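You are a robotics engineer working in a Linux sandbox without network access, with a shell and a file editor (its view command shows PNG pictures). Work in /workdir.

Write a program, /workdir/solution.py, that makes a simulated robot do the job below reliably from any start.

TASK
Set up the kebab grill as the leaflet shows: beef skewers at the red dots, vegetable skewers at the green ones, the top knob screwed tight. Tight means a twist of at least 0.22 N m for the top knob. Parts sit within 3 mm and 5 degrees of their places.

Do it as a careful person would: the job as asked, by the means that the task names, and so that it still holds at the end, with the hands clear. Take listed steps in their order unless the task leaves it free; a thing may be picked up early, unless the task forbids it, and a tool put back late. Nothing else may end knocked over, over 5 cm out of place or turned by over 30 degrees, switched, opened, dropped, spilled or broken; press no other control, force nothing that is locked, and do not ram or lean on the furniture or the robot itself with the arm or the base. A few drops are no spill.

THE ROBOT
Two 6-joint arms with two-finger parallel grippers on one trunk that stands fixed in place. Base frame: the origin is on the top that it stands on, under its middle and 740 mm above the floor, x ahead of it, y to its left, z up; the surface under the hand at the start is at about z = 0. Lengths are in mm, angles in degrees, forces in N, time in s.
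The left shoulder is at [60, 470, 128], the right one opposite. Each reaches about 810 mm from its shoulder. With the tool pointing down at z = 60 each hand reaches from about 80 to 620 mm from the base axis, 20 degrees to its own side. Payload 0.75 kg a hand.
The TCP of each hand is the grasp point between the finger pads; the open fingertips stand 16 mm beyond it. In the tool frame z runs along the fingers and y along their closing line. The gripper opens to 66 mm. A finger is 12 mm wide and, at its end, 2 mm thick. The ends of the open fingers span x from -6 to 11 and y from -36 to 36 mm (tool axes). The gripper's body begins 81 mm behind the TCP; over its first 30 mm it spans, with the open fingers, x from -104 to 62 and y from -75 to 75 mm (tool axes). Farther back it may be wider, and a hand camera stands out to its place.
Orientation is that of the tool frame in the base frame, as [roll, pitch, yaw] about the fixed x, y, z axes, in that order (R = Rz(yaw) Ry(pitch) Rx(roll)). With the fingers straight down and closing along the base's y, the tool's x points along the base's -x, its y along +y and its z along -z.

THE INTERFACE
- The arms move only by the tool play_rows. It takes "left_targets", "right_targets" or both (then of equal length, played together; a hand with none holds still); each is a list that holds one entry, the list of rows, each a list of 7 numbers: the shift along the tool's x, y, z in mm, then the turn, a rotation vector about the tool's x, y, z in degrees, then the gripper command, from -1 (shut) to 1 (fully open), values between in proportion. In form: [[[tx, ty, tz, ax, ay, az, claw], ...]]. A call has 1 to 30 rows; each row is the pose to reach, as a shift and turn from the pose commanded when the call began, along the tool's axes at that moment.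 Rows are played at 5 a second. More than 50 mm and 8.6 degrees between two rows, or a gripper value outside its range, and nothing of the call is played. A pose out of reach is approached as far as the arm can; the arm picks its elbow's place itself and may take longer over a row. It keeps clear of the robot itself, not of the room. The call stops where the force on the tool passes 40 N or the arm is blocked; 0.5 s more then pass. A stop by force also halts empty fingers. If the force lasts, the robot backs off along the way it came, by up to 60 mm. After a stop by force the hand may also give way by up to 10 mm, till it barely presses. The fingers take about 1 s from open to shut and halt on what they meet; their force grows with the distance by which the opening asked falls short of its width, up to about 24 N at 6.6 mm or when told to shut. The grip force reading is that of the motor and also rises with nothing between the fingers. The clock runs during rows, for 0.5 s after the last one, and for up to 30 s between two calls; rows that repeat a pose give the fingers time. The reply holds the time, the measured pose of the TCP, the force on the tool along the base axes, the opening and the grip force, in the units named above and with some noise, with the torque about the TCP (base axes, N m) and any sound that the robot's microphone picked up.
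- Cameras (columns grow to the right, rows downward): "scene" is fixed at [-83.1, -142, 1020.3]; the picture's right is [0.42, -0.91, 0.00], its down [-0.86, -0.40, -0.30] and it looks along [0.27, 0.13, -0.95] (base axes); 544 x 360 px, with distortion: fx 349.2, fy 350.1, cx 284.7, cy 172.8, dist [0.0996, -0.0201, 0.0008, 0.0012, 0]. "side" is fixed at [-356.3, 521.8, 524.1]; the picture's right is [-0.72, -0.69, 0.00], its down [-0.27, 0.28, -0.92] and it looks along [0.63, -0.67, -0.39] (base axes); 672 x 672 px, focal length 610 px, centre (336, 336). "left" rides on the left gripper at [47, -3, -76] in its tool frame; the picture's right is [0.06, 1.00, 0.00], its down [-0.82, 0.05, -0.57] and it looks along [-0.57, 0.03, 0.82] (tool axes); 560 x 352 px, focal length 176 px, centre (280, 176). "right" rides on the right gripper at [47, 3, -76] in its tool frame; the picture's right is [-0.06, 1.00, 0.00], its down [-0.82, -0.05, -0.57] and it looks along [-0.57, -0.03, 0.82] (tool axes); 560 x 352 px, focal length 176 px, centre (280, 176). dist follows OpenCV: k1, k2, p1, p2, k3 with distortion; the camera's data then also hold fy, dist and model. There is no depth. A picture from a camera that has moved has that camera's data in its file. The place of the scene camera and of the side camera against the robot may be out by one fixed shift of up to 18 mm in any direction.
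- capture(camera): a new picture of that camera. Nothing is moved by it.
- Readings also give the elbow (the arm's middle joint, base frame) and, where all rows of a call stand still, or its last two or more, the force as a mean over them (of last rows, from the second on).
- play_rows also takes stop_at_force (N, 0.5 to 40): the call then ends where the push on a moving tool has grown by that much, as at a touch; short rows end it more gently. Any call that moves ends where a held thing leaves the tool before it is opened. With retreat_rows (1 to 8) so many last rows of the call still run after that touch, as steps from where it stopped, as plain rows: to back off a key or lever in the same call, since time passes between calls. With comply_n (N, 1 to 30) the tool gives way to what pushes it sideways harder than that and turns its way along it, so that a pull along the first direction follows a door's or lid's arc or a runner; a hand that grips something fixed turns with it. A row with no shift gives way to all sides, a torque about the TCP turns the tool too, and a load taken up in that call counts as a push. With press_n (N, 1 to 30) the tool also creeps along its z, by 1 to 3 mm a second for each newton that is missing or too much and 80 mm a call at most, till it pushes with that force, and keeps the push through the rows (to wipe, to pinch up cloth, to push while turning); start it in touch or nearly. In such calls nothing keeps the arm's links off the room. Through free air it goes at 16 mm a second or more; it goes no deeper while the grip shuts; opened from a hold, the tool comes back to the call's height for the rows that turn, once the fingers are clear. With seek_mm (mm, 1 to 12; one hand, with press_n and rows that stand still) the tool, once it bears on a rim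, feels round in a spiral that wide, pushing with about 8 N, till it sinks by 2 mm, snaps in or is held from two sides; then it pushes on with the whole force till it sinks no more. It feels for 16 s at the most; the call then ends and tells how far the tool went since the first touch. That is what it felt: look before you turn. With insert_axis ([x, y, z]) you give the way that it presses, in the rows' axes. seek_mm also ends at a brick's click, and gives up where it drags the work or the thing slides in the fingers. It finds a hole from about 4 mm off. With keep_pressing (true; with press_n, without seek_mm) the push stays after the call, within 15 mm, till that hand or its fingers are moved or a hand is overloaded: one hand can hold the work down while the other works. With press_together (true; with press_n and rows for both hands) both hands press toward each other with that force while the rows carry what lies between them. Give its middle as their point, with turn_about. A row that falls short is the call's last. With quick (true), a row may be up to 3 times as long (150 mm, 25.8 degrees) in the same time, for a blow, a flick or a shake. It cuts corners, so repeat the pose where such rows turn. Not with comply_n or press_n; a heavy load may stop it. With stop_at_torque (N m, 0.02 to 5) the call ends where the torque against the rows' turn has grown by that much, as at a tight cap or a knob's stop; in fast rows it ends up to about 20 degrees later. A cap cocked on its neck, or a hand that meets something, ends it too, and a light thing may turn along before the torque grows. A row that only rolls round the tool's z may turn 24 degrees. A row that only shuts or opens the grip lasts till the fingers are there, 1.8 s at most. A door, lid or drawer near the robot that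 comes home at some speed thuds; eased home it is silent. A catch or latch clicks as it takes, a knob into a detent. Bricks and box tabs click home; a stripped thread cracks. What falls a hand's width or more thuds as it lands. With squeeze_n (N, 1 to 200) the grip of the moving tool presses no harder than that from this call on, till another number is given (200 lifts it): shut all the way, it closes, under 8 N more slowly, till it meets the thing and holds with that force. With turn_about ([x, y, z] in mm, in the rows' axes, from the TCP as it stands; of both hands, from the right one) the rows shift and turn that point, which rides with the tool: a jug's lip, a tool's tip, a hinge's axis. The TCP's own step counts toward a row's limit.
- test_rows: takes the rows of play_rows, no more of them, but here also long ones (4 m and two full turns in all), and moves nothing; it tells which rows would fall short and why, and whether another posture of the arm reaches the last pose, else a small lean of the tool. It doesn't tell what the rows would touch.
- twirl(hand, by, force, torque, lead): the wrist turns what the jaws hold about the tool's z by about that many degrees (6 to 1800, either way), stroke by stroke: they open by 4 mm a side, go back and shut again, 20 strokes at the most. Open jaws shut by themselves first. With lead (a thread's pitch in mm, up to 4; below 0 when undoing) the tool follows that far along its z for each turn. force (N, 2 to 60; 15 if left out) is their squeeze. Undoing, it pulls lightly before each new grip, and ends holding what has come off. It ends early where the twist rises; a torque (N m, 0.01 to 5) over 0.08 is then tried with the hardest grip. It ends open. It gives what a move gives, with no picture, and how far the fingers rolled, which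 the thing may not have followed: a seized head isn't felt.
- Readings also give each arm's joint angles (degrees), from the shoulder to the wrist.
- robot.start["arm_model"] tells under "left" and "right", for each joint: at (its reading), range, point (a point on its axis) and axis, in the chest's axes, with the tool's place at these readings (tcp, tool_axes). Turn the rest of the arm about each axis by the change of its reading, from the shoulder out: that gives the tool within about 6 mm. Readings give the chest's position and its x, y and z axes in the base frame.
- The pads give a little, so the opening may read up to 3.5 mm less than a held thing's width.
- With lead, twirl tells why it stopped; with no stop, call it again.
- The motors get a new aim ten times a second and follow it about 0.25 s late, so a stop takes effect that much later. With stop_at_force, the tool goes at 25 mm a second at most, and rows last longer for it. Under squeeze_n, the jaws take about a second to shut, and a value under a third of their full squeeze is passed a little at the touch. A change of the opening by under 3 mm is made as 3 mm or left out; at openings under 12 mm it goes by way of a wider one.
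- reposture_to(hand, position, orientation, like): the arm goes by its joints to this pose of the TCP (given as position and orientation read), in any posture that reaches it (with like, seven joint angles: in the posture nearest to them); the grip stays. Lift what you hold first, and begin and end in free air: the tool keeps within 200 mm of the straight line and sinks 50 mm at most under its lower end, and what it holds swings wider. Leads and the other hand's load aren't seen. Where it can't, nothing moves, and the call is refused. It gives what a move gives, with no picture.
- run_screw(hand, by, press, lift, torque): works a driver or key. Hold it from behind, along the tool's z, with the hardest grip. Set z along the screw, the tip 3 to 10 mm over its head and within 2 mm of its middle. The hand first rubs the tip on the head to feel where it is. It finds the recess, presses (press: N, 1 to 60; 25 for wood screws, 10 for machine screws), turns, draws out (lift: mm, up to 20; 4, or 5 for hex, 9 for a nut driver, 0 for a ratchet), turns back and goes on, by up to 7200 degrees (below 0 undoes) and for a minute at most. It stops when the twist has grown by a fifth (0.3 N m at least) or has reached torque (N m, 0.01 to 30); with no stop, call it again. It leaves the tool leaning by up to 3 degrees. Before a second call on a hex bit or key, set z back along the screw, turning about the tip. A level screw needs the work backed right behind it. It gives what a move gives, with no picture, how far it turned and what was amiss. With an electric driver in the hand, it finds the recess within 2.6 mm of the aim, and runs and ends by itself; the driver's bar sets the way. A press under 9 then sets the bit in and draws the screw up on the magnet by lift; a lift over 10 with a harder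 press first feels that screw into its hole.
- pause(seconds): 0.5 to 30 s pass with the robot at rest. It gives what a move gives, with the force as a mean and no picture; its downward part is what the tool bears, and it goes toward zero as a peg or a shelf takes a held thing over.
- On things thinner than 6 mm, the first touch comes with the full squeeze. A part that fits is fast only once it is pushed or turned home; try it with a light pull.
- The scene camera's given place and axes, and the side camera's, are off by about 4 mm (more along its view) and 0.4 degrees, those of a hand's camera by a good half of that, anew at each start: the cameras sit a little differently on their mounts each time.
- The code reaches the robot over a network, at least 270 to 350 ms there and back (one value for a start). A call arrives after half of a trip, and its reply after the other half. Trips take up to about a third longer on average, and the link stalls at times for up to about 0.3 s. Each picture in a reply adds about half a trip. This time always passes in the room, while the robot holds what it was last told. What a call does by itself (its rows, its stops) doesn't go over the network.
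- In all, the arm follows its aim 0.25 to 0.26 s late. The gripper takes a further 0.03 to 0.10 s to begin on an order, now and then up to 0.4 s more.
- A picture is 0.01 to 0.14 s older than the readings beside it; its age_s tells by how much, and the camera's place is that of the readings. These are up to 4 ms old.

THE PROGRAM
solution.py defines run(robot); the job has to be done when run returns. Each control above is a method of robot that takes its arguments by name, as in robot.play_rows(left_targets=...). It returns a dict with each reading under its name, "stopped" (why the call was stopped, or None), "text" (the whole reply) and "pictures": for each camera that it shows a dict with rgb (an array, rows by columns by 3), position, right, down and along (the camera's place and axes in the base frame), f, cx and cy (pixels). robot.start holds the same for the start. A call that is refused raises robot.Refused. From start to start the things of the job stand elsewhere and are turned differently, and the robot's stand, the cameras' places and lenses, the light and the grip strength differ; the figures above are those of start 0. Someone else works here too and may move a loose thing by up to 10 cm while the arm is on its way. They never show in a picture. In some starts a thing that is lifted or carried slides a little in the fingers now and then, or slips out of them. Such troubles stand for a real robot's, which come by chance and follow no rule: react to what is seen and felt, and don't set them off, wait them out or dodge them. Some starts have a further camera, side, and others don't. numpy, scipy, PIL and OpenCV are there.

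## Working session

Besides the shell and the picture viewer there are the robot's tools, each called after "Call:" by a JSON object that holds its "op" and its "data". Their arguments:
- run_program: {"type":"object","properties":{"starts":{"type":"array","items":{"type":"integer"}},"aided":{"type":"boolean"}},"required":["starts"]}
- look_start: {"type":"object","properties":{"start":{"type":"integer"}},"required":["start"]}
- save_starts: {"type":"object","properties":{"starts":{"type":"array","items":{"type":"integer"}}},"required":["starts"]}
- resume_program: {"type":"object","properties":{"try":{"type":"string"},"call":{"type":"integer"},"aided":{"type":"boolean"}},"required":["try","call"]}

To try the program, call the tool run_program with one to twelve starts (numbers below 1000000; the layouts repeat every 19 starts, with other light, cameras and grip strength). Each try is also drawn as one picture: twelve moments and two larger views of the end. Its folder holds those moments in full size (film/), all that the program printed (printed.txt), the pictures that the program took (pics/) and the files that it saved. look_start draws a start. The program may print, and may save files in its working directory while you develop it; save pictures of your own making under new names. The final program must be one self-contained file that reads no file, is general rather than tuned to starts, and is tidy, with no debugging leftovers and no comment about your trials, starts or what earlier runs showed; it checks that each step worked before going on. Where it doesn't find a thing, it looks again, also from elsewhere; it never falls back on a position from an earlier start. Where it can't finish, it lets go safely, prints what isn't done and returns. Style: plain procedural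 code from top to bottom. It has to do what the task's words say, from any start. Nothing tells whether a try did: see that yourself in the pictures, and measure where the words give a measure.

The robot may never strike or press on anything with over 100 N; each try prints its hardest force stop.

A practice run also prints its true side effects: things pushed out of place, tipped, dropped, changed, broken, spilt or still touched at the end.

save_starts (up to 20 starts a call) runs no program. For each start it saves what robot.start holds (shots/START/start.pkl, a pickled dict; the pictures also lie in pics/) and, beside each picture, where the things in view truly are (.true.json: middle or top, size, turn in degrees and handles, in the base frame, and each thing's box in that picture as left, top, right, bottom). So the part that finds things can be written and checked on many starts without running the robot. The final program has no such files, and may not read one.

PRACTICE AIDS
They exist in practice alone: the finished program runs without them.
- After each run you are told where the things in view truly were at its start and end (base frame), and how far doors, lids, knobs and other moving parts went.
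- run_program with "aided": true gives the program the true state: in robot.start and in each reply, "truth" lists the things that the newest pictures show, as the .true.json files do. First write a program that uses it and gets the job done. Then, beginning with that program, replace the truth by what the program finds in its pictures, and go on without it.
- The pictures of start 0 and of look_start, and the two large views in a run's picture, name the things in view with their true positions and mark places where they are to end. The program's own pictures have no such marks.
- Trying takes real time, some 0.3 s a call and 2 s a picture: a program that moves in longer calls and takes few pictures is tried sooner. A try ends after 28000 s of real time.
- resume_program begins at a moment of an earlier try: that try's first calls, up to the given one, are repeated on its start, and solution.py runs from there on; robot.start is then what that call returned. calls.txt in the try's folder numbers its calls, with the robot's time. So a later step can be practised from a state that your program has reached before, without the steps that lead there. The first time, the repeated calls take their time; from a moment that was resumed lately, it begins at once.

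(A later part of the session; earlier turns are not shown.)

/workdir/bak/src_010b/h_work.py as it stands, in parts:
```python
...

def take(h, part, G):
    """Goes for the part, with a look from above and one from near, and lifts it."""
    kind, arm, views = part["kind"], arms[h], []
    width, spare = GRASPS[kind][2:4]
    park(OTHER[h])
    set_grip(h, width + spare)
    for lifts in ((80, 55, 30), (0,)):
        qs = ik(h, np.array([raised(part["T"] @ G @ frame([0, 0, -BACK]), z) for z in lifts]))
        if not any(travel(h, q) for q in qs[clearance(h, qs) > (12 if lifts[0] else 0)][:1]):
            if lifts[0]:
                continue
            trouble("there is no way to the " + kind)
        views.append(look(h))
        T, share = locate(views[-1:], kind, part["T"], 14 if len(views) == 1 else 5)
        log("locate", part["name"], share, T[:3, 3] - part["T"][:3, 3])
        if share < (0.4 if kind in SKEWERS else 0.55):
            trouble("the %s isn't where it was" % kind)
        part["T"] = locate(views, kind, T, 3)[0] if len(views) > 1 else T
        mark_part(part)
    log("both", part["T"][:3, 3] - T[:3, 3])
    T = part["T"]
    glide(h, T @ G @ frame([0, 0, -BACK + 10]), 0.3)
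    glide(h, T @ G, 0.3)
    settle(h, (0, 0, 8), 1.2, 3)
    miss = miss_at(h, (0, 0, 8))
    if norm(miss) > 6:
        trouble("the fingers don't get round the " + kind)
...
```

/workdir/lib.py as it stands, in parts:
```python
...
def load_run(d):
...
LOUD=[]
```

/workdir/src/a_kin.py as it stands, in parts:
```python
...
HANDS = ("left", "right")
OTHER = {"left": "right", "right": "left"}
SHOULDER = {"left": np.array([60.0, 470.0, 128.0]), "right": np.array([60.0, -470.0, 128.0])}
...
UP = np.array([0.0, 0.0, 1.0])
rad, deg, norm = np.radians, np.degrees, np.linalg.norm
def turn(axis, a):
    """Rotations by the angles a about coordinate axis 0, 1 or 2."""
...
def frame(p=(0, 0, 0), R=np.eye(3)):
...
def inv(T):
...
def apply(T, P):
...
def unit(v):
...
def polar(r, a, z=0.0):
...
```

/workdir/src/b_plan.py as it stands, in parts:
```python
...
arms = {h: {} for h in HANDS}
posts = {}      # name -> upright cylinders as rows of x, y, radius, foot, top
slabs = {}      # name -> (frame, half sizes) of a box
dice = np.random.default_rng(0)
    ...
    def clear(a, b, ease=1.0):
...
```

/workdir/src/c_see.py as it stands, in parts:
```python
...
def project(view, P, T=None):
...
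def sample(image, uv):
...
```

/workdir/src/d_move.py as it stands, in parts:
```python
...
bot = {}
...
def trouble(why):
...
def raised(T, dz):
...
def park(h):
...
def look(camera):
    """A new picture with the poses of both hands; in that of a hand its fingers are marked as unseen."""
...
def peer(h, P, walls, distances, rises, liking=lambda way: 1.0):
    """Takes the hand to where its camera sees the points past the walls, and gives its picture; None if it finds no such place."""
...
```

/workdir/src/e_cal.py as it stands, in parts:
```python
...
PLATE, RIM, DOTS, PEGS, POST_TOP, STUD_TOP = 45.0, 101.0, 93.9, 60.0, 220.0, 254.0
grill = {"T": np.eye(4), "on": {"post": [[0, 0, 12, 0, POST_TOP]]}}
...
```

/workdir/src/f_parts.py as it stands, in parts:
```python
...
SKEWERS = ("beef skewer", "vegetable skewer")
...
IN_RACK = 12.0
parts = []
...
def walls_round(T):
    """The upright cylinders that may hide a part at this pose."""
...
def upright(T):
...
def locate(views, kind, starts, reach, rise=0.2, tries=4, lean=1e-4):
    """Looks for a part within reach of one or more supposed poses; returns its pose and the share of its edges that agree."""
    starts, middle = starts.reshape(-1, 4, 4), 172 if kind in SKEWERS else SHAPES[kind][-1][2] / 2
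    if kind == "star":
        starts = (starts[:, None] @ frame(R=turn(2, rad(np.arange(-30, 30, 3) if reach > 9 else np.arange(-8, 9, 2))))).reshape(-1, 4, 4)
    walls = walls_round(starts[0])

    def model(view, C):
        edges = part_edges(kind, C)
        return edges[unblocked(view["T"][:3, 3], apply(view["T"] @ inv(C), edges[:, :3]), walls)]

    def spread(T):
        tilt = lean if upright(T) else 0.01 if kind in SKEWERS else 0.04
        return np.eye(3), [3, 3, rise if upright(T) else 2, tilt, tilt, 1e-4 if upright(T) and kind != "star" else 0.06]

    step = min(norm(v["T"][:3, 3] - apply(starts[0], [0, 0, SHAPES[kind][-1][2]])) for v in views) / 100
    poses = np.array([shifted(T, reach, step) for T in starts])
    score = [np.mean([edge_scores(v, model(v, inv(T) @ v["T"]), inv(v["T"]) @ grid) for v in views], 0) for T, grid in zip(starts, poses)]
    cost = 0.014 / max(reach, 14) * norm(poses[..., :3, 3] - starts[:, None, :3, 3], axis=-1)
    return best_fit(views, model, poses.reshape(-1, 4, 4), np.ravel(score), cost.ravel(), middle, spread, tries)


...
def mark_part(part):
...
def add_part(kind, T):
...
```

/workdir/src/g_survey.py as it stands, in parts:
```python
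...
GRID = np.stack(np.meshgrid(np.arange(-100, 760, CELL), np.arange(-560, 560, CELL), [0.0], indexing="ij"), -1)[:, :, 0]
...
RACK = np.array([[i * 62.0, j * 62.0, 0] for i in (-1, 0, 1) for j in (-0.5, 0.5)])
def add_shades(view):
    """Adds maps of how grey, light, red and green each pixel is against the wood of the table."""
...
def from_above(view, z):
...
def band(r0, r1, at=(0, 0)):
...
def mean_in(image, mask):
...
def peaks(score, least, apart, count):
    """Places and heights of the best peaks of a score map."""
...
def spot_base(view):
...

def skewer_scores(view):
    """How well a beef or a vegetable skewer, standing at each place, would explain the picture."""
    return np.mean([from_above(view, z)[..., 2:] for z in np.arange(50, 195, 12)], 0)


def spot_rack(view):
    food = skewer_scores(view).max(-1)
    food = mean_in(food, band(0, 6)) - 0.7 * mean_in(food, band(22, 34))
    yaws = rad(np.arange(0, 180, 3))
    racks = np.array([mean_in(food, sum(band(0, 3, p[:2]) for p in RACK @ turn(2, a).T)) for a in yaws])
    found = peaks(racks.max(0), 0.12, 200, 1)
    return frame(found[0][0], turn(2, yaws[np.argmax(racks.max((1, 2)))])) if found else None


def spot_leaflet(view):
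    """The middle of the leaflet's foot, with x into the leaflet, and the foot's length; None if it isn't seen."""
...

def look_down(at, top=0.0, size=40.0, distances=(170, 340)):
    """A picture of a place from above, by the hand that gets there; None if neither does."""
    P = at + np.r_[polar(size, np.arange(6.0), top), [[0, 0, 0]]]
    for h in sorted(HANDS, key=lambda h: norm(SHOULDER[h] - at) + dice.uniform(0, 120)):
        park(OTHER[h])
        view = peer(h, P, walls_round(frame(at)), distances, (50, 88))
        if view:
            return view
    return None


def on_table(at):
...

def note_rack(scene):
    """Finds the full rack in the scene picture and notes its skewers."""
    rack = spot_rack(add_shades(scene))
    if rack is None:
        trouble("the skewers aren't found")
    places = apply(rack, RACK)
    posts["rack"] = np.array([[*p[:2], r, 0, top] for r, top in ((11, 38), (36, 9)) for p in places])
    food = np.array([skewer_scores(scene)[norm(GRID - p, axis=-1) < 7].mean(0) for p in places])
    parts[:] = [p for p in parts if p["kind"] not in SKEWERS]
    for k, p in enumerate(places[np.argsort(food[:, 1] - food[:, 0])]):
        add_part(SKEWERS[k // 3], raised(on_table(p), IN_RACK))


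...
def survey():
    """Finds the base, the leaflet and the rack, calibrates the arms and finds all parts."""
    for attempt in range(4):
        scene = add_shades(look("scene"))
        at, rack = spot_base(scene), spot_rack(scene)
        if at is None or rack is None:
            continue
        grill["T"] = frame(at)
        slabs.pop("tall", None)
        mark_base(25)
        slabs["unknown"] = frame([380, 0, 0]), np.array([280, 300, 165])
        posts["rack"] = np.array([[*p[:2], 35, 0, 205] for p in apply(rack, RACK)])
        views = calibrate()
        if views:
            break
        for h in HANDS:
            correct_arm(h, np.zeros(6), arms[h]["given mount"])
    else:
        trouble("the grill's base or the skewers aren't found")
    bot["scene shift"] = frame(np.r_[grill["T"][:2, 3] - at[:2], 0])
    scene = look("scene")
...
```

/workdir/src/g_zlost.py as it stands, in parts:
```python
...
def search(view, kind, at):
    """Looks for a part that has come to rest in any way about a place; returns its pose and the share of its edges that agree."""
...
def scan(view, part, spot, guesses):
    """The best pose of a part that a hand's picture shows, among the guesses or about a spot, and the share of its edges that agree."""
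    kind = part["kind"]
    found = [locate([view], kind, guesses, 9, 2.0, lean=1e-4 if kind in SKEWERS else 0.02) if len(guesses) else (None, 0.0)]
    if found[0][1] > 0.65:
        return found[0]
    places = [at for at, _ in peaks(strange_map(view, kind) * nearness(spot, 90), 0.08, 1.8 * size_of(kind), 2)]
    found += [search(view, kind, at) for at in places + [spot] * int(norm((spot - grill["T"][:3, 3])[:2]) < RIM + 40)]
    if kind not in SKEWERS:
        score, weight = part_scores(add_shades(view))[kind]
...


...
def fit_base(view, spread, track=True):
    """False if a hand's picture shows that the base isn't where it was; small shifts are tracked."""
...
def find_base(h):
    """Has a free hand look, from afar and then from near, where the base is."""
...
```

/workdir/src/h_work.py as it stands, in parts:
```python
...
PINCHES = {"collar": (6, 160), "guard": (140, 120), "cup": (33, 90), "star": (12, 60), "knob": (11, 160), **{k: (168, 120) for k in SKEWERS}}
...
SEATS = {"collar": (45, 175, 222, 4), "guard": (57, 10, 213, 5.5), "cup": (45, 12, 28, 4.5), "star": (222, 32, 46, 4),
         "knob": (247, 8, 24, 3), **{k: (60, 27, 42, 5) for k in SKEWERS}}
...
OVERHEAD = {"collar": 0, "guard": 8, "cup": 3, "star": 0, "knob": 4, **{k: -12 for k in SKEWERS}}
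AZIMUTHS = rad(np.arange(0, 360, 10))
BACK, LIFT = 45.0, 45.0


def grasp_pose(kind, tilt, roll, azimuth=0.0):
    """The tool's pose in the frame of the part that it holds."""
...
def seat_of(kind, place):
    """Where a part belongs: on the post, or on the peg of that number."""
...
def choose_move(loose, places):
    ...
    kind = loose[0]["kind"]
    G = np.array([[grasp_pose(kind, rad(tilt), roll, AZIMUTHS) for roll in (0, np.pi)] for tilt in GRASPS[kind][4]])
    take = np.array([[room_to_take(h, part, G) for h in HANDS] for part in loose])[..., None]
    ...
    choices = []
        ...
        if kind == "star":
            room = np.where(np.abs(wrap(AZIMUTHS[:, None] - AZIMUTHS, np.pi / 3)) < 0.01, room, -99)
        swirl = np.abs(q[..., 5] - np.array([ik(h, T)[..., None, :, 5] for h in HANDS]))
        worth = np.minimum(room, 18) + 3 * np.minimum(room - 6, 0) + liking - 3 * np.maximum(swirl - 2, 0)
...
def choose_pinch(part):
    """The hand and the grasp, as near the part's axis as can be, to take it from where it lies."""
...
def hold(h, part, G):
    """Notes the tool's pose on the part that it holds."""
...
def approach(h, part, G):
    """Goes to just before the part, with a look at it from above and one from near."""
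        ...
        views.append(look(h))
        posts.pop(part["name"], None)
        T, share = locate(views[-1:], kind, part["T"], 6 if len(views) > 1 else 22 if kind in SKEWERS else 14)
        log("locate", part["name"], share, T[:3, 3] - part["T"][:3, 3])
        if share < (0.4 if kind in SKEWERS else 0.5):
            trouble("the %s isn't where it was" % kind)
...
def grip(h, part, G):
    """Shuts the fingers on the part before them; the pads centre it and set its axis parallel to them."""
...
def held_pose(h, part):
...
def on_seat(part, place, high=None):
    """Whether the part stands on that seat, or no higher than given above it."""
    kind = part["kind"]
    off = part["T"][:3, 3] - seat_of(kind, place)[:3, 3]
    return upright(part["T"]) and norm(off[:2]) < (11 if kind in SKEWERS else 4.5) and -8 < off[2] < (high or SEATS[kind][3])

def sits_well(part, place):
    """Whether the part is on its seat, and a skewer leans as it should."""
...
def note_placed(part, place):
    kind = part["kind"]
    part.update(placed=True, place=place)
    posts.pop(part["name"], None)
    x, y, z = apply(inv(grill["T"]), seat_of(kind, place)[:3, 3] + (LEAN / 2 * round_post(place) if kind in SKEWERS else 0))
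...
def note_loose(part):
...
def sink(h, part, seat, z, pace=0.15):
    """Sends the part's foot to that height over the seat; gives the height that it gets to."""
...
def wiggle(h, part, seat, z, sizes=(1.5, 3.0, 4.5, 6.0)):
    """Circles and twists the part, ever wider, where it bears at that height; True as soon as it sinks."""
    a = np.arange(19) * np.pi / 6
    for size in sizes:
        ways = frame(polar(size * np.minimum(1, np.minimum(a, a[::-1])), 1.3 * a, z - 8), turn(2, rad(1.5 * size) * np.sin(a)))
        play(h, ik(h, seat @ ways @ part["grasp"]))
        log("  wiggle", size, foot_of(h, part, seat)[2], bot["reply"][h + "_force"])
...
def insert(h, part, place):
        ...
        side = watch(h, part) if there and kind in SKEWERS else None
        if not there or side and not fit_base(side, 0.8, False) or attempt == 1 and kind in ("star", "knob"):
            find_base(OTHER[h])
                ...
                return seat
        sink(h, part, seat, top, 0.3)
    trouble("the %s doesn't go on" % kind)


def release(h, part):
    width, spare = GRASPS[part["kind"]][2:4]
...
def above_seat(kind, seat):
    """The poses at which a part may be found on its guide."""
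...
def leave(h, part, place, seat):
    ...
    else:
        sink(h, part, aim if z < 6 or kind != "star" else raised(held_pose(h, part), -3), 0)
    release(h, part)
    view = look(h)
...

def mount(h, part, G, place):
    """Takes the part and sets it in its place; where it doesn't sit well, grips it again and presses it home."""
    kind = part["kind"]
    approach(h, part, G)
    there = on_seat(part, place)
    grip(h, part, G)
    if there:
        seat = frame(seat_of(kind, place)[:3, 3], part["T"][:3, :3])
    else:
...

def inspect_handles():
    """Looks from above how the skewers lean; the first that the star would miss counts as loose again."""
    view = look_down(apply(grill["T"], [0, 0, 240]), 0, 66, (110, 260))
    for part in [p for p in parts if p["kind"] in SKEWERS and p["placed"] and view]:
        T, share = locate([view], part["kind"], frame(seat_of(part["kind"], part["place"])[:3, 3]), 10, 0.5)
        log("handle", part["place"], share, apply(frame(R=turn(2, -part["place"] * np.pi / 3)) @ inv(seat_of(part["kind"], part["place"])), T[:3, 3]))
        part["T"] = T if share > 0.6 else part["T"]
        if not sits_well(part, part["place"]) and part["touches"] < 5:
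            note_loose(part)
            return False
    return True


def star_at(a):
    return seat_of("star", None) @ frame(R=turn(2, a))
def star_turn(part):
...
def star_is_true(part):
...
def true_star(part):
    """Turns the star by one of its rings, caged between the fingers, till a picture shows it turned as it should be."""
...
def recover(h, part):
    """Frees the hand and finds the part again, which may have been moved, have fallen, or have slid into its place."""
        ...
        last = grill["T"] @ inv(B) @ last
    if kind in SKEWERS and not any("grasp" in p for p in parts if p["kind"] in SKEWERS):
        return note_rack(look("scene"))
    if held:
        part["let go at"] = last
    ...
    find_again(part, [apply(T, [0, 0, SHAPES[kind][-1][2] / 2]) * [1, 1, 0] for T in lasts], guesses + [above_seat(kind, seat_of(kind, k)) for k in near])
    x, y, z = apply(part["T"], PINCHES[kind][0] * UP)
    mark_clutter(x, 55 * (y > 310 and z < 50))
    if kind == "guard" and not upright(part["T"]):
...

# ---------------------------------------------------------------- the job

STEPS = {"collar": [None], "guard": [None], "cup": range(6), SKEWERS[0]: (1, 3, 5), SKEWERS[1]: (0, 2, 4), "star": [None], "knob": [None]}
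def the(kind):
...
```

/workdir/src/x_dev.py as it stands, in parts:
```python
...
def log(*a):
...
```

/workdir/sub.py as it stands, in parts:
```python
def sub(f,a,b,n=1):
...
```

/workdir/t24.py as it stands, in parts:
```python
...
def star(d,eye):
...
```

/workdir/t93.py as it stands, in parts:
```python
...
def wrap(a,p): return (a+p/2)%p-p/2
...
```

```bash
cd /workdir && cat sub.py && python - <<'E'
from sub import sub
g='src/g_survey.py'
sub(g,'''def skewer_scores(view):
    """How well a beef or a vegetable skewer, standing at each place, would explain the picture."""
    return np.mean([from_above(view, z)[..., 2:] for z in np.arange(50, 195, 12)], 0)


def spot_rack(view):
    food = skewer_scores(view).max(-1)
    food = mean_in(food, band(0, 6)) - 0.7 * mean_in(food, band(22, 34))
    yaws = rad(np.arange(0, 180, 3))
    racks = np.array([mean_in(food, sum(band(0, 3, p[:2]) for p in RACK @ turn(2, a).T)) for a in yaws])
    found = peaks(racks.max(0), 0.12, 200, 1)
    return frame(found[0][0], turn(2, yaws[np.argmax(racks.max((1, 2)))])) if found else None
''','''def skewer_scores(views):
    """How well a beef or a vegetable skewer, standing at each place, would explain the pictures."""
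    sums = 0
    for view in views:
        weight = view["open"][..., None] * (1 if "hand" in view else 1 + len(views) / 6)
        image = np.dstack([add_shades(dict(view))["shades"][..., 2:] * weight, weight])
        sums = sums + np.mean([sample(image, project(view, GRID + [0, 0, z])) for z in np.arange(50, 195, 12)], 0)
    return sums[..., :2] / (sums[..., 2:] + 0.2)


def spot_rack(food, slots, old, reach):
    """The rack's pose, within reach of an old one, at which skewers in those slots explain the map of food; None if there is none."""
    food = food.max(-1) * (norm((GRID - grill["T"][:3, 3])[..., :2], axis=-1) > RIM)
    food = mean_in(food, band(0, 6)) - 0.7 * mean_in(food, band(22, 34))
    yaws = rad(np.arange(-90, 90, 3))
    turns = turn(2, yaws) @ old[:3, :3]
    racks = np.array([mean_in(food, sum(band(0, 3, p[:2]) for p in slots @ R.T)) for R in turns]) - 0.02 * np.abs(yaws)[:, None, None]
    racks *= norm(GRID - old[:3, 3], axis=-1) < reach
    found = peaks(racks.max(0), 0.1, 200, 1)
    return frame(found[0][0], turns[np.argmax(racks.max((1, 2)))]) if found else None
''')
sub(g,'''def look_down(at, top=0.0, size=40.0, distances=(170, 340)):
    """A picture of a place from above, by the hand that gets there; None if neither does."""
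    P = at + np.r_[polar(size, np.arange(6.0), top), [[0, 0, 0]]]
    for h in sorted(HANDS, key=lambda h: norm(SHOULDER[h] - at) + dice.uniform(0, 120)):
        park(OTHER[h])
        view = peer(h, P, walls_round(frame(at)), distances, (50, 88))
        if view:
            return view
    return None
''','''def look_down(at, top=0.0, size=40.0, distances=(170, 340), unlike=None):
    """A picture of a place from above, from another side than a given one, by the hand that gets there; None if neither does."""
    P = at + np.r_[polar(size, np.arange(6.0), top), [[0, 0, 0]]]
    shunned = unit(unlike["T"][:3, 3] - at) if unlike else np.zeros(3)
    for h in sorted(HANDS, key=lambda h: norm(SHOULDER[h] - at) + dice.uniform(0, 120)):
        park(OTHER[h])
        view = peer(h, P, walls_round(frame(at)), distances, (50, 88), lambda ways: np.minimum(norm(ways - shunned, axis=-1), 0.8) ** 2)
        if view:
            return view
    return None


def look_round(at, size, distances):
    """Pictures of a place from two sides, as far as the hands get there."""
    first = look_down(at, 0, size, distances)
    return [view for view in (first, look_down(at, 0, size, distances, first)) if view]
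''')
sub(g,'''def note_rack(scene):
    """Finds the full rack in the scene picture and notes its skewers."""
    rack = spot_rack(add_shades(scene))
    if rack is None:
        trouble("the skewers aren't found")
    places = apply(rack, RACK)
    posts["rack"] = np.array([[*p[:2], r, 0, top] for r, top in ((11, 38), (36, 9)) for p in places])
    food = np.array([skewer_scores(scene)[norm(GRID - p, axis=-1) < 7].mean(0) for p in places])
    parts[:] = [p for p in parts if p["kind"] not in SKEWERS]
    for k, p in enumerate(places[np.argsort(food[:, 1] - food[:, 0])]):
        add_part(SKEWERS[k // 3], raised(on_table(p), IN_RACK))
''','''def note_rack(views, reach):
    """Finds the rack within reach of where it was, and notes where the skewers stand that are still in it."""
    waiting = [p for p in parts if "slot" in p]
    food, slots = skewer_scores(views), np.array([p["slot"] for p in waiting])
    rack = spot_rack(food, slots, bot["rack"], reach)
    if rack is None:
        return
    bot["rack"] = rack
    posts["rack"] = np.array([[*p[:2], r, 0, top] for r, top in ((11, 38), (36, 9)) for p in apply(rack, RACK)])
    greenness = [food[norm(GRID - p, axis=-1) < 7].mean(0) @ [-1, 1] for p in apply(rack, slots)]
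    for part, slot in zip(waiting, slots[np.argsort(greenness)]):
        part.update(slot=slot, T=raised(on_table(apply(rack, slot)), IN_RACK))
        mark_part(part)
''')
sub(g,'''        at, rack = spot_base(scene), spot_rack(scene)
        if at is None or rack is None:
            continue
        grill["T"] = frame(at)
        slabs.pop("tall", None)
''','''        at = spot_base(scene)
        if at is None:
            continue
        grill["T"] = frame(at)
        bot["rack"] = spot_rack(skewer_scores([scene]), RACK, frame([350, 0, 0]), 420)
        if bot["rack"] is None:
            continue
        slabs.pop("tall", None)
''')
sub(g,'''        posts["rack"] = np.array([[*p[:2], 35, 0, 205] for p in apply(rack, RACK)])
''','''        posts["rack"] = np.array([[*bot["rack"][:2, 3], 112, 0, 205]])
''')
sub(g,'''    note_rack(scene)
    leaflet = spot_leaflet(scene)
''','''    for k, slot in enumerate(RACK):
        add_part(SKEWERS[k // 3], raised(on_table(apply(bot["rack"], slot)), IN_RACK))["slot"] = slot
    note_rack([scene] + views, 420)
    leaflet = spot_leaflet(add_shades(scene))
''')
E
cat t28.py | head -50
```

```text
def sub(f,a,b,n=1):
    s=open(f).read(); assert s.count(a)==n,(f,a,s.count(a)); open(f,'w').write(s.replace(a,b))
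# planning over all layouts with the true places
exec(open('lib.py').read()); exec(open('fake.py').read())
K={'heater collar':'collar','heater guard':'guard','drip cup':'cup','top star':'star','beef skewer':'beef skewer','vegetable skewer':'vegetable skewer'}
def setup(s):
    posts.clear(); slabs.clear(); parts.clear(); grill['on']={"post": [[0, 0, 12, 0, POST_TOP]]}
    R=Fake(s); wake(R); stand_clear(); del slabs['tall'],slabs['unknown']
    slabs['leaflet']=frame([490,-180,0],turn(1,rad(28)))@frame([100,0,160]),np.array([100,230,170])
    seen=[]
    for t in truth(s):
        c=np.array(t['centre'][:2]+[0.])
        if any(n==t['name'] and norm(c-p)<10 for n,p in seen): continue
        seen.append((t['name'],c))
        if 'base' in t['name']: grill['T']=frame(c,turn(2,dice.uniform(0,2)))
        elif t['name'] in K: add_part(K[t['name']],frame(c+UP*(12 if 'skewer' in t['name'] else 0)))
    add_part('knob',frame([430,-110,0])); mark_base()
    posts['rack']=np.array([[*p['T'][:2,3],11,0,38] for p in parts if p['kind'] in SKEWERS])
    return R
def log(*a): pass
if __name__=='__main__':
  for s in map(int,sys.argv[1:]):
    setup(s); out=[]; t0=time.time()
    for kind,ks in (('collar',[None]),('guard',[None]),('cup',range(6)),(SKEWERS[0],(1,3,5)),(SKEWERS[1],(0,2,4)),('star',[None]),('knob',[None])):
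        seats=[seat_of(kind,k) for k in ks]
        while seats:
            loose=[p for p in parts if p['kind']==kind and not p['placed']]
            if not loose: break
            seat,part,h,G,room=choose_move(loose,seats); seats=[x for x in seats if x is not seat]; part['placed']=True
            out.append('%s:%s%d%s/%d'%(kind[:2],h[0],round(deg(np.arccos(-G[2,2]))),'u' if G[2,0]<0 else 'o',room))
            grill["on"][part["name"]] = [[*apply(inv(grill["T"]), seat[:3, 3])[:2], r, SEATS[kind][0] + foot, SEATS[kind][0] + top] for r, foot, top in SHAPES[kind]]; mark_base()
    print(s,' '.join(out),'%.0fs'%(time.time()-t0),flush=True)
```

```bash
cd /workdir && python - <<'E'
from sub import sub
g='src/g_survey.py'
sub(g,'''    racks *= norm(GRID - old[:3, 3], axis=-1) < reach
''','''    away = norm(GRID - old[:3, 3], axis=-1) / reach
    racks = (racks - 0.04 * away) * (away < 1)
''')
sub(g,'''    if rack is None:
        return
    bot["rack"] = rack
''','''    if rack is None:
        return False
    bot["rack"] = rack
''')
sub(g,'''        mark_part(part)
''','''        mark_part(part)
    return True
''')
sub(g,'''    note_rack([scene] + views, 420)
''','''    if not note_rack([scene] + views, 420):
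        trouble("the skewers aren't found")
''')
z='src/g_zlost.py'
sub(z,'''    found = [locate([view], kind, guesses, 9, 2.0, lean=1e-4 if kind in SKEWERS else 0.02) if len(guesses) else (None, 0.0)]
''','''    reach, lean = (14, 1e-4) if kind in SKEWERS else (9, 0.06 if kind == "star" else 0.02)
    found = [locate([view], kind, guesses, reach, 2.0, lean=lean) if len(guesses) else (None, 0.0)]
''')
f='src/f_parts.py'
sub(f,'np.arange(-8, 9, 2)','np.arange(-14, 15, 2)')
h='src/h_work.py'
sub(h,'''AZIMUTHS = rad(np.arange(0, 360, 10))
''','''AZIMUTHS = rad(np.arange(0, 360, 10))
# The star's hub has eight sides and turns in the fingers unless they lie on two of them, as at every third of these azimuths.
HUB_AZIMUTHS, HUB_FLATS = rad(np.arange(7.5, 360, 15)), 24.3
''')
sub(h,'''    G = np.array([[grasp_pose(kind, rad(tilt), roll, AZIMUTHS) for roll''','''    azimuths = HUB_AZIMUTHS if kind == "star" else AZIMUTHS
    G = np.array([[grasp_pose(kind, rad(tilt), roll, azimuths) for roll''')
sub(h,'''            room = np.where(np.abs(wrap(AZIMUTHS[:, None] - AZIMUTHS, np.pi / 3)) < 0.01, room, -99)
''','''            room = np.where(np.abs(wrap(azimuths[:, None] - azimuths, np.pi / 3)) < 0.01, room, -99)
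            room = np.minimum(room, np.min([np.roll(room.max(-1, keepdims=True), k, -2) for k in (-1, 1)], 0))
''')
sub(h,'''    posts.pop(part["name"], None)
    hold(h, part, pinch @ inv(P))
''','''    posts.pop(part["name"], None)
    part.pop("slot", None)
    hold(h, part, pinch @ inv(P))
''')
sub(h,'''    a = np.arange(19) * np.pi / 6
    for size in sizes:
        ways = frame(polar(size * np.minimum(1, np.minimum(a, a[::-1])), 1.3 * a, z - 8), turn(2, rad(1.5 * size) * np.sin(a)))
''','''    a, twist = np.arange(19) * np.pi / 6, rad(1.5)
    if part["kind"] == "star":
        sizes, twist = (sizes, 0) if z > SEATS["star"][1] - 2.5 else (sizes[:2], twist)
    for size in sizes:
        ways = frame(polar(size * np.minimum(1, np.minimum(a, a[::-1])), 1.3 * a, z - 8), turn(2, twist * size * np.sin(a)))
''')
sub(h,'''    kind = part["kind"]
    home = 22 if kind == "star" else SEATS[kind][3]
''','''    kind = part["kind"]
    home = SEATS[kind][3]
''')
sub(h,'''attempt == 1 and kind in ("star", "knob"):''','''attempt == 1 and kind == "knob":''')
sub(h,'''        sink(h, part, seat, top, 0.3)
    trouble("the %s doesn't go on" % kind)
''','''        sink(h, part, seat, top, 0.3)
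        if kind == "star":
            break
    trouble("the %s doesn't go on" % kind)
''')
sub(h,'''        sink(h, part, aim if z < 6 or kind != "star" else raised(held_pose(h, part), -3), 0)
''','''        sink(h, part, aim, 0)
''')
sub(h,'''def mount(h, part, G, place):
    """Takes the part and sets it in its place; where it doesn't sit well, grips it again and presses it home."""
    kind = part["kind"]
    approach(h, part, G)
    there = on_seat(part, place)
    grip(h, part, G)
    if there:
''','''def take(h, part, G):
    """Goes to the part and grips it, the star anew till it is held by the flats of its hub; gives the grasp."""
    for a in rad([0, 15, -15]):
        turned = frame(R=turn(2, a)) @ G
        approach(h, part, turned)
        T = part["T"]
        grip(h, part, turned)
        if part["kind"] != "star" or arms[h]["opening"] < HUB_FLATS or a < 0:
            return turned
        release(h, part)
        part["T"] = T
        mark_part(part)


def mount(h, part, G, place):
    """Takes the part and sets it in its place; where it doesn't sit well, grips it again and presses it home."""
    kind, G = part["kind"], take(h, part, G)
    if on_seat(part, place):
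''')
sub(h,'''def inspect_handles():
    """Looks from above how the skewers lean; the first that the star would miss counts as loose again."""
    view = look_down(apply(grill["T"], [0, 0, 240]), 0, 66, (110, 260))
    for part in [p for p in parts if p["kind"] in SKEWERS and p["placed"] and view]:
        T, share = locate([view], part["kind"], frame(seat_of(part["kind"], part["place"])[:3, 3]), 10, 0.5)
        log("handle", part["place"], share, apply(frame(R=turn(2, -part["place"] * np.pi / 3)) @ inv(seat_of(part["kind"], part["place"])), T[:3, 3]))
        part["T"] = T if share > 0.6 else part["T"]
        if not sits_well(part, part["place"]) and part["touches"] < 5:
            note_loose(part)
            return False
    return True
''','''def sight_handles(reach):
    """Looks from above how the skewers on the grill lean; gives those whose handles were seen."""
    views, seen = look_round(apply(grill["T"], [0, 0, 240]), 66, (110, 260)), []
    if views and not all(fit_base(view, 0.8) for view in views):
        find_base(views[-1]["hand"])
    for part in [p for p in parts if p["kind"] in SKEWERS and p["placed"] and views]:
        T, share = locate(views, part["kind"], frame(seat_of(part["kind"], part["place"])[:3, 3]), reach, 0.5)
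        log("handle", part["place"], share, apply(frame(R=turn(2, -part["place"] * np.pi / 3)) @ inv(seat_of(part["kind"], part["place"])), T[:3, 3]))
        if share > 0.55:
            part["T"] = T
            seen.append(part)
    return seen


def handles_ready():
    """Whether the skewers lean as the star needs it; the first one that doesn't counts as loose again."""
    for part in sight_handles(10):
        if not sits_well(part, part["place"]) and part["touches"] < 5:
            note_loose(part)
            return False
    return True


def handles_caught(star):
    """Whether each handle stands in a ring of the star."""
    handles = sight_handles(16)
    rings = apply(star["T"], polar(PEGS, AZIMUTHS[::6]))
    return all(norm((rings - part["T"][:3, 3])[:, :2], axis=1).min() < 11 for part in handles)
''')
sub(h,'''    if kind in SKEWERS and not any("grasp" in p for p in parts if p["kind"] in SKEWERS):
        return note_rack(look("scene"))
''','''    if "slot" in part:
        slabs["unknown"] = bot["rack"], np.array([190, 190, 205])
        note_rack([look("scene")] + look_round(bot["rack"][:3, 3] + 110 * UP, 130, (230, 400)), 140)
        del slabs["unknown"]
        last = part["T"]
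''')
sub(h,'''    x, y, z = apply(part["T"], PINCHES[kind][0] * UP)
''','''    if norm((part["T"] - last)[:2, 3]) > 20 or not upright(part["T"]):
        part.pop("slot", None)
    x, y, z = apply(part["T"], PINCHES[kind][0] * UP)
''')
E
grep -n "def do_step" -A32 src/h_work.py
```

```text
711:def do_step(kind):
712-    """Sets one part of that kind, or brings one nearer to being set."""
713-    if kind == "tightening":
714-        return screw_down(the("knob"))
715-    loose, places = [p for p in parts if p["kind"] == kind and not p["placed"]], free_places(kind)
716-    if not loose:
717-        bot["busy"] = HANDS[0], add_part(kind, on_table([280, 0]))
718-        trouble("a %s is still to be found" % kind)
719-    if kind == "star" and not inspect_handles():
720-        return None
721-    if kind == "knob" and not star_is_true(the("star")):
722-        return true_star(the("star"))
723-    astray = [(p, k) for p in loose for k in places if norm((p["T"] - seat_of(kind, k))[:2, 3]) < 35]
724-    place, part, h, G, room = choose_move([astray[0][0]], [astray[0][1]]) if astray else choose_move(loose, places)
725-    log("MOUNT", part["name"], place, h, room, deg(np.arccos(-G[2, 2])), "under" if G[2, 0] < 0 else "over", deg(ik(h, part["T"] @ G)))
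726-    bot["busy"] = h, part
727-    if room > 2:
728-        return mount(h, part, G, place)
729-    h, G = choose_pinch(part)
730-    bot["busy"] = h, part
731-    approach(h, part, G)
732-    grip(h, part, G)
733-    return recover(h, part)
734-
735-
736-def assemble():
737-    """Does the leaflet's steps in their order, and recovers from a limited number of troubles."""
738-    troubles = 0
739-    for _ in range(60):
740-        if not still_to_do() or troubles > 12:
741-            return
742-        try:
743-            if bot["busy"]:
```

```bash
cd /workdir && python - <<'E'
from sub import sub
h='src/h_work.py'
sub(h,'''    if views and not all(fit_base(view, 0.8) for view in views):
''','''    if not all(fit_base(view, 0.8, False) for view in views):
''')
sub(h,'''def handles_caught(star):
    """Whether each handle stands in a ring of the star."""
    handles = sight_handles(16)
    rings = apply(star["T"], polar(PEGS, AZIMUTHS[::6]))
    return all(norm((rings - part["T"][:3, 3])[:, :2], axis=1).min() < 11 for part in handles)
''','''def check_rings(star):
    """Looks whether each handle stands in a ring; if not, the star counts as loose again."""
    handles = sight_handles(16)
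    rings = apply(star["T"], polar(PEGS, AZIMUTHS[::6]))
    star.update(checked=True, checks=star.get("checks", 0) + 1)
    if star["checks"] < 4 and any(norm((rings - part["T"][:3, 3])[:, :2], axis=1).min() > 11 for part in handles):
        note_loose(star)
        trouble("a handle has missed its ring")
''')
sub(h,'''    part.update(placed=True, place=place)
''','''    part.update(placed=True, place=place, checked=False)
''')
sub(h,'''    if kind == "star" and not inspect_handles():
        return None
    if kind == "knob" and not star_is_true(the("star")):
        return true_star(the("star"))
    astray = [(p, k) for p in loose for k in places if norm((p["T"] - seat_of(kind, k))[:2, 3]) < 35]
''','''    astray = [(p, k) for p in loose for k in places if norm((p["T"] - seat_of(kind, k))[:2, 3]) < 35]
    if kind == "star" and astray:
        return move_aside(loose[0])
    if kind == "star" and not handles_ready():
        return None
    if kind == "knob" and not the("star")["checked"]:
        return check_rings(the("star"))
    if kind == "knob" and not star_is_true(the("star")):
        return true_star(the("star"))
''')
sub(h,'''    bot["busy"] = h, part
    if room > 2:
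        return mount(h, part, G, place)
    h, G = choose_pinch(part)
    bot["busy"] = h, part
    approach(h, part, G)
    grip(h, part, G)
    return recover(h, part)
''','''    bot["busy"] = h, part
    return mount(h, part, G, place) if room > 2 else move_aside(part)
''')
sub(h,'''# ---------------------------------------------------------------- the job
''','''def move_aside(part):
    """Takes a part in any way that it can be had, and puts it on a free piece of the table."""
    h, G = choose_pinch(part)
    bot["busy"] = h, part
    approach(h, part, G)
    grip(h, part, G)
    recover(h, part)


# ---------------------------------------------------------------- the job
''')
E
cat fake.py; (python dry.py 0 1 2 3 4 5 6 7 8 9 > /tmp/o1 & python dry.py 10 11 12 13 14 15 16 17 18 > /tmp/o2; wait; cat /tmp/o1 /tmp/o2 | sed -E 's/.*(ve:[^ ]+ [^s]*st:)/\1/' | cut -c1-330)
```

```text
# offline robot: perfect joints, checks the row limits; pictures are blank
import json
def truth(s):
    th={}
    for f in glob.glob('/workdir/shots/%d/pics/*.true.json'%(s%19)):
        for t in json.load(open(f))['things']: th[(t['name'],tuple(t['centre']))]=t
    return list(th.values())
class Fake:
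    class Refused(Exception): pass
    def __init__(s,n,scene=None):
        s.start=pickle.load(open('/workdir/shots/%d/start.pkl'%n,'rb')); s.start['truth']=truth(n); s.scene=scene
        s.cmd={h:read_pose(s.start,h) for h in HANDS}; s.mount={h:inv(s.cmd[h])@make_view(s.start['pictures'][h])['T'] for h in HANDS}
        s.open={h:66. for h in HANDS}; s.clock=0; s.calls=0; s.pics=0; s.width={h:0 for h in HANDS}; s.way={h:np.zeros(6) for h in HANDS}
        s.q={h:ik(h,s.cmd[h]) for h in HANDS}
    def step(s,h,T):
        qc=ik(h,T); assert norm(fk(h,qc)[:3,3]-T[:3,3])<0.1,'out of reach'
        assert np.abs(qc-s.q[h]).max()<0.5,'jump'
        g=weight_torques(h,qc); c=qc+GIVE*g; b=STICK+[0,rad(.065)*abs(g[1]),0,0,0,0]; s.q[h]=np.clip(s.q[h],c-b,c+b)
    def reply(s):
        r={'clock':s.clock,'stopped':None,'text':''}; s.calls+=1
        for h in HANDS:
            T=fk(h,s.q[h]); r.update({h+'_position':T[:3,3].tolist(),h+'_orientation':Rotation.from_matrix(T[:3,:3]).as_euler('xyz',degrees=True).tolist(),h+'_opening':max(s.open[h],s.width[h]),h+'_force':[0,0,0],h+'_moment':[0,0,0],h+'_grasp_force':0})
        return r
    def play_rows(s,left_targets=None,right_targets=None,**k):
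        for h,t in (('left',left_targets),('right',right_targets)):
            if t is None: continue
            rows=np.array(t[0]); assert 1<=len(rows)<=30,len(rows); prev=s.cmd[h]
            for r in rows:
                T=s.cmd[h]@frame(r[:3],Rotation.from_rotvec(rad(r[3:6])).as_matrix()); D=inv(prev)@T; w=deg(rotvec(D[:3,:3]))
                assert norm(D[:3,3])<=50 and norm(w)<=8.6 and -1<=r[6]<=1,('row too long',norm(D[:3,3]),w)
                prev=T; s.step(h,T)
            s.cmd[h]=prev; s.open[h]=(rows[-1,6]+1)*33; s.clock+=.2*len(rows)+.9
        return s.reply()
    def reposture_to(s,hand,position,orientation):
        s.cmd[hand]=frame(position,Rotation.from_euler('xyz',orientation,degrees=True).as_matrix()); s.step(hand,s.cmd[hand]); s.clock+=1.7
        return s.reply()
    def pause(s,seconds): s.clock+=seconds; return s.reply()
    def capture(s,camera):
        p=dict(s.start['pictures'][camera]); s.pics+=1
        if camera in HANDS:
            T=fk(camera,s.q[camera])@s.mount[camera]; p.update(position=T[:3,3],right=T[:3,0],down=T[:3,1],along=T[:3,2])
        elif s.scene is not None: p=s.scene
        return {'pictures':{camera:p}}
While clearing up: the right arm has no clear way back
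While clearing up: the right arm has no clear way back
ve:l25u/21 (0.6 205 0.14) (1.0 152 0.64) (1.0 184 0.64) st:l20u/13 (1.0 192 0.64) (1.0 242 0.45) kn:r20o/12 range 120 't get tight sim 1302 cpu 53s
While clearing up: the left arm has no clear way back
While clearing up: the left arm has no clear way back
ve:l25u/19 (NONE) (1.0 180 0.64) (1.0 232 0.47) st:l20u/13 (1.0 187 0.64) (1.0 188 0.64) kn:r36o/12 range 270 't get tight sim 1209 cpu 49s
While clearing up: the left arm has no clear way back
While clearing up: the left arm has no clear way back
ve:l25u/19 (1.0 216 0.74) (1.0 144 0.64) (1.0 138 0.31) st:l20u/13 (1.0 136 0.64) (1.0 181 0.55) kn:r20o/11 range 220 't get tight sim 1254 cpu 48s
ve:l25u/25 (0.8 251 0.09) (1.0 245 0.64) (1.0 153 0.63) st:l30u/7 (1.0 193 0.64) (1.0 230 0.64) kn:r20o/12 range 119 't get tight sim 1310 cpu 39s
While clearing up: the left arm has no clear way back
While clearing up: the left arm has no clear way back
ve:l25u/19 (0.8 242 0.67) (1.0 152 0.64) (1.0 150 0.34) st:l20u/13 (1.0 156 0.64) (1.0 171 0.64) kn:r28o/12 range 220 't get tight sim 1264 cpu 59s
While clearing up: the right arm has no clear way back
While clearing up: the right arm has no clear way back
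ve:l25u/22 (0.6 271 0.31) (1.0 207 0.64) (1.0 140 0.64) st:l30o/7 (1.0 170 0.64) (1.0 247 0.64) kn:r20o/12 range 170 't get tight sim 1233 cpu 54s
ve:l25u/19 (1.0 224 0.49) (1.0 148 0.64) (1.0 232 0.64) st:l20u/13 (1.0 151 0.64) (1.0 231 0.54) kn:r20o/12 range 180 't get tight sim 1324 cpu 49s
ve:l25u/19 (1.0 199 0.76) (1.0 225 0.64) (0.9 131 0.46) st:l20u/13 (1.0 147 0.64) (1.0 244 0.64) kn:r28o/12 range 169 't get tight sim 1278 cpu 45s
While clearing up: the left arm has no clear way back
While clearing up: the left arm has no clear way back
ve:l25u/19 (1.0 207 0.42) (1.0 161 0.64) (1.0 248 0.29) st:l20u/13 (1.0 157 0.64) (0.9 159 0.58) kn:r28o/12 range 239 't get tight sim 1283 cpu 55s
While clearing up: the left arm has no clear way back
ve:l25u/19 (1.0 177 0.99) (1.0 139 0.64) (1.0 220 0.64) st:l20o/13 (1.0 188 0.64) (1.0 244 0.58) kn:r20o/12 range 160 't get tight sim 1275 cpu 58s
While clearing up: the left arm has no clear way back
While clearing up: the left arm has no clear way back
ve:l25u/19 (NONE) (1.0 147 0.64) (1.0 154 0.45) st:l20u/13 (1.0 189 0.64) (1.0 148 0.64) kn:r36o/12 range 249 't get tight sim 1209 cpu 45s
ve:l25u/19 (1.0 202 0.91) (0.9 160 0.64) (1.0 244 0.64) st:l20u/13 (0.9 189 0.64) (0.9 256 0.57) kn:r20o/12 range 150 't get tight sim 1298 cpu 43s
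While clearing up: the right arm has no clear way back
While clearing up: the right arm has no clear way back
ve:l25u/19 (1.0 209 0.73) (1.0 167 0.64) (1.0 229 0.51) st:l20u/12 (1.0 148 0.64) (1.0 211 0.40) kn:r20o/12 range 130 't get tight sim 1271 cpu 48s
ve:l25u/23 (1.0 220 0.77) (1.0 192 0.64) (1.0 192 0.26) st:l20u/13 (1.0 174 0.64) (1.0 253 0.49) kn:r28o/12 range 140 't get tight sim 1303 cpu 41s
ve:l25u/24 (1.0 196 0.74) (1.0 240 0.64) (1.0 216 0.64) st:l20u/13 (1.0 190 0.64) (0.9 205 0.57) kn:r20o/12 range 160 't get tight sim 1321 cpu 47s
While clearing up: the left arm has no clear way back
While clearing up: the left arm has no clear way back
ve:l25u/23 (1.0 226 0.31) (1.0 172 0.64) (0.9 137 0.46) st:l20u/13 (1.0 170 0.64) (1.0 241 0.49) kn:r28o/12 range 249 't get tight sim 1251 cpu 56s
ve:l25u/18 (1.0 196 0.55) (1.0 161 0.64) (1.0 233 0.62) st:l20u/13 (1.0 185 0.64) (0.9 210 0.64) kn:r20o/12 range 150 't get tight sim 1260 cpu 37s
While clearing up: the right arm has no clear way back
While clearing up: the right arm has no clear way back
ve:l25u/22 (1.0 198 0.65) (1.0 172 0.64) (1.0 220 0.64) st:l20u/13 (1.0 165 0.64) (1.0 183 0.64) kn:r20o/12 range 150 't get tight sim 1263 cpu 53s
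While clearing up: the left arm has no clear way back
ve:l25u/19 (1.0 211 1.00) (1.0 256 0.64) (1.0 179 0.64) st:l20u/13 (1.0 190 0.64) (1.0 248 0.58) kn:r20o/12 range 190 't get tight sim 1308 cpu 62s
```

```bash
cd /workdir && cat > t96.py <<'E'
from lib import *
import re
for d in sys.argv[1:]:
    O=load_run(d); V=O['V']; L=open(d+'/log.txt').read().split('\n')
    ns=[int(re.search(r' p(\d+) ',l).group(1)) for l in L if re.search('LEFT star|trued|knob at|LEFT knob',l)][:6]
    if d.endswith('111'): ns=[114,115,116,122,123,127]
    # state after the star was placed
    for k in sorted(O['states']):
        S=pickle.loads(O['states'][k])
        if any(p['kind']=='star' and 'grasp' in p for p in S['parts']): break
    posts.clear(); posts.update(S['posts']); grill.update(S['grill']); parts[:]=S['parts']
    star=the('star'); rings=apply(star['T'],polar(PEGS,AZIMUTHS[::6]))
    for vs in [[n] for n in ns[:1]]+[ns[i:i+2] for i in (0,2,4) if len(ns)>i+1]:
        out=[]
        for p in sorted([p for p in parts if p['kind'] in SKEWERS],key=lambda p:p['place']):
            T,share=locate([V[n] for n in vs],p['kind'],frame(seat_of(p['kind'],p['place'])[:3,3]),16,0.5)
            out.append('%.2f/%.0f'%(share,norm((rings-T[:3,3])[:,:2],axis=1).min()) if share else '   -  ')
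        print(d[5:],vs,' '.join(out),flush=True)
E
(python t96.py runs/014_start1{04,05,07,10,11} > /tmp/o1 &  python t96.py runs/014_start1{13,15,21} runs/012_start{0,27} > /tmp/o2; wait; cat /tmp/o1 /tmp/o2)
```

```text
014_start104 [99] 0.92/4 0.96/5    -   0.89/5 1.00/5 0.96/5
014_start104 [99, 103] 0.60/5 0.85/5 0.96/5 0.89/5 0.80/5 0.96/5
014_start104 [104, 105] 0.87/3 0.63/6 0.44/6 1.00/5 0.86/4 0.96/4
014_start104 [106, 107] 0.89/4    -   0.66/8    -   0.86/4    -  
014_start105 [111]    -   0.88/5 0.86/4 0.72/5 1.00/5 1.00/6
014_start105 [111, 115] 0.65/5 0.95/5 0.91/4 0.74/5 0.91/5 0.79/6
014_start105 [116, 117] 0.77/5 0.80/5 0.82/4 0.72/5 0.83/5 0.64/6
014_start105 [118, 119] 0.69/4    -   0.98/5    -   0.71/6 0.69/6
014_start107 [107] 0.88/6 0.63/9 0.68/4 0.80/6    -   0.83/4
014_start107 [107, 110] 0.54/5 0.42/9 0.48/4 0.42/3 0.61/5 0.58/4
014_start107 [111, 115] 0.96/4 1.00/1 0.85/3    -   0.93/5 0.96/4
014_start107 [116, 117] 0.76/4 0.80/2 0.81/3 0.96/4 0.56/6 0.97/3
014_start110 [99] 0.93/5 0.84/5 0.81/4 0.92/4    -   0.96/4
014_start110 [99, 100] 0.87/4 0.72/5 0.81/4 0.96/4 0.94/5 0.96/4
014_start110 [108, 109] 0.92/6 0.87/4 0.89/4 0.98/5 1.00/5 0.76/4
014_start110 [110, 111]    -   0.77/4    -   0.40/6    -   0.50/7
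014_start111 [114]    -   0.62/10 0.63/9 0.55/6 0.84/4 0.57/17
014_start111 [114, 115]    -   0.44/10 0.49/9 0.45/5 0.84/4 0.40/9
014_start111 [116, 122]    -   0.60/9 0.58/9 0.51/5 0.83/4 0.52/5
014_start111 [123, 127] 0.62/10 0.66/8 0.57/8 0.82/4 0.59/3 0.49/8
014_start113 [110] 0.93/4 0.81/5 0.78/4 0.96/4    -   1.00/4
014_start113 [110, 111] 0.89/4 0.88/5 0.78/4 0.93/4 0.93/4 1.00/4
014_start113 [112, 116] 0.93/5 1.00/3 0.89/5 0.78/3 0.95/4    -  
014_start113 [117, 118] 0.87/4 0.85/4 0.71/3 0.85/4 0.77/3 0.83/3
014_start115 [95] 1.00/3 0.60/5 0.81/4 0.88/4    -   0.88/5
014_start115 [95, 96] 0.95/4 0.65/4 0.81/4 0.83/4 0.81/5 0.88/5
014_start115 [100, 101]    -   0.69/5 0.62/4 0.75/5 0.77/4 0.54/5
014_start115 [102, 103]    -   0.76/6    -   0.76/6    -   0.88/3
014_start121 [100] 0.83/4    -   0.85/5 0.63/5 1.00/5    -  
014_start121 [100, 104] 0.77/7 0.89/3 0.74/3 0.49/5 0.76/6    -  
014_start121 [105, 106] 0.75/5 0.92/4 0.82/4 0.86/5 0.76/5 0.88/5
014_start121 [107, 108] 0.95/6    -   0.82/5 0.66/5 0.67/5    -  
012_start0 [102]    -   0.84/6 0.96/5 0.77/5    -   1.00/4
012_start0 [102, 106]    -   0.66/6 0.55/5 0.41/7    -   0.77/4
012_start0 [107, 108] 0.80/4 0.79/5 0.59/6 0.88/7 0.67/6 0.72/3
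012_start0 [109, 110] 0.86/4    -   0.82/7    -   0.48/6 0.50/4
012_start27 [93]    -   0.64/8 0.93/6 0.88/6    -   0.75/7
012_start27 [93, 94]    -   0.66/8 0.69/6 0.86/6    -   0.73/7
012_start27 [95, 99]    -   0.76/6 0.76/5 0.65/5 0.90/5 0.78/5
012_start27 [100, 101]    -   0.72/6 1.00/5 0.94/6    -   0.74/5
```

```bash
cd /workdir && python - <<'E'
from sub import sub
h='src/h_work.py'
s=open(h).read()
a=s.index('def sight_handles'); b=s.index('def star_at(a)')
s=s[:a]+'''def look_at_top():
    """Pictures of the top of the grill from two sides."""
    views = look_round(apply(grill["T"], [0, 0, 240]), 66, (110, 260))
    if not views:
        trouble("there is no way to look at the top of the grill")
    if not all(fit_base(view, 0.8, False) for view in views):
        find_base(views[-1]["hand"])
    return views


def sight_handles(views, reach):
    """Notes how the skewers on the grill lean; gives those whose handles were seen."""
    seen = []
    for part in [p for p in parts if p["kind"] in SKEWERS and p["placed"]]:
        T, share = locate(views, part["kind"], frame(seat_of(part["kind"], part["place"])[:3, 3]), reach, 0.5)
        log("handle", part["place"], share, apply(frame(R=turn(2, -part["place"] * np.pi / 3)) @ inv(seat_of(part["kind"], part["place"])), T[:3, 3]))
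        if share > 0.55:
            part["T"] = T
            seen.append(part)
    return seen


def handles_ready():
    """Whether the skewers lean as the star needs it; the first one that doesn't counts as loose again."""
    for part in sight_handles(look_at_top(), 10):
        if not sits_well(part, part["place"]) and part["touches"] < 5:
            note_loose(part)
            return False
    return True


def check_rings(star):
    """Looks whether the star is down with a handle in each of its rings; if not, it counts as loose again."""
    views = look_at_top()
    T, share = locate(views, "star", above_seat("star", star_at(0)), 3, 4.0)
    star.update(T=T if share > 0.5 else star["T"], checked=True, checks=star.get("checks", 0) + 1)
    rings = apply(star["T"], polar(PEGS, AZIMUTHS[::6]))
    apart = [norm((rings - part["T"][:3, 3])[:, :2], axis=1).min() for part in sight_handles(views, 16)]
    log("rings", share, apply(inv(star_at(0)), T[:3, 3]), deg(star_turn(star)), np.array(apart))
    if star["checks"] < 4 and (not on_seat(star, None) or max(apart, default=0) > 11):
        note_loose(star)
        trouble("a handle has missed its ring")


'''+s[b:]
open(h,'w').write(s)
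E
cat > t96.py <<'E'
from lib import *
import re
LOUD.append(1)
def log(*a):
    if a[0]=='rings': print(d[5:],vs,*a[1:])
for d in sys.argv[1:]:
    O=load_run(d); V=O['V']; L=open(d+'/log.txt').read().split('\n')
    ns=[int(re.search(r' p(\d+) ',l).group(1)) for l in L if re.search('LEFT star|trued|knob at|LEFT knob',l)][:6]
    if d.endswith('111'): ns=[111,111,114,115,116,122,123,127]
    if d.endswith('107'): ns=[107,107,110,110]
    for k in sorted(O['states']):
        S=pickle.loads(O['states'][k])
        if any(p['kind']=='star' and 'grasp' in p for p in S['parts']): break
    for vs in [ns[i:i+2] for i in (0,2,4,6) if len(ns)>i+1]:
        S=pickle.loads(O['states'][k]);posts.clear(); posts.update(S['posts']); grill.update(S['grill']); parts[:]=S['parts']
        import lib; lib.look_at_top=lambda:[V[n] for n in vs]; lib.log=log
        try: check_rings(the('star'))
        except RuntimeError as e: print('   ->',e)
E
python t96.py runs/014_start1{07,11,13,15}
```

```text
014_start107 [107, 107] 0.5581395348837209 [ 0.29 -0.9  16.25] -5.385989542665054 [ 3.07 17.03  2.33  6.85  4.83]
   -> a handle has missed its ring
014_start107 [110, 110] 0.8351648351648352 [-1.06  0.74  0.75] 0.6754314440467509 [3.64 4.54 3.57 5.05 5.16]
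014_start111 [111, 111] 0.4 [ 3.89 -1.09 17.4 ] -1.9744939030900235 [8.3  7.99 9.18]
   -> a handle has missed its ring
014_start111 [114, 115] 0.5307443365695793 [ 1.93 -0.44 -1.1 ] 11.631054122864944 [17.52]
   -> a handle has missed its ring
014_start111 [116, 122] 0.5613382899628253 [ 1.92 -0.99 -0.06] 11.33720770215742 [ 3.59  3.95 17.46]
   -> a handle has missed its ring
014_start111 [123, 127] 0.6254071661237784 [ 1.69 -0.84 -0.08] 11.414511227333984 [17.99  4.02  5.37 18.99 20.65]
   -> a handle has missed its ring
014_start113 [110, 111] 0.7181208053691275 [-0.19  0.19  0.42] -0.7452855032565711 [4.57 4.54 4.67 4.49 4.26 4.52]
014_start113 [112, 116] 0.7003367003367004 [-0.91 -1.02 -0.48] -1.660620390263249 [3.28 5.07 4.38 4.82 4.68]
014_start113 [117, 118] 0.5663716814159292 [-0.17  0.46  0.01] -1.7662106056147306 [4.72 4.87 4.64 3.74 4.62 4.52]
014_start115 [95, 96] 0.695364238410596 [0.49 0.07 0.41] -0.9451816560112997 [3.96 5.57 4.38 4.13 4.74 5.34]
014_start115 [100, 101] 0.4861111111111111 [0.09 0.16 0.46] -0.645624434569501 [5.02 4.52 4.02 3.88]
014_start115 [102, 103] 0.5285714285714286 [-1.02 -0.16  0.7 ] -0.7434006953133878 [4.66 4.78 4.77]
```

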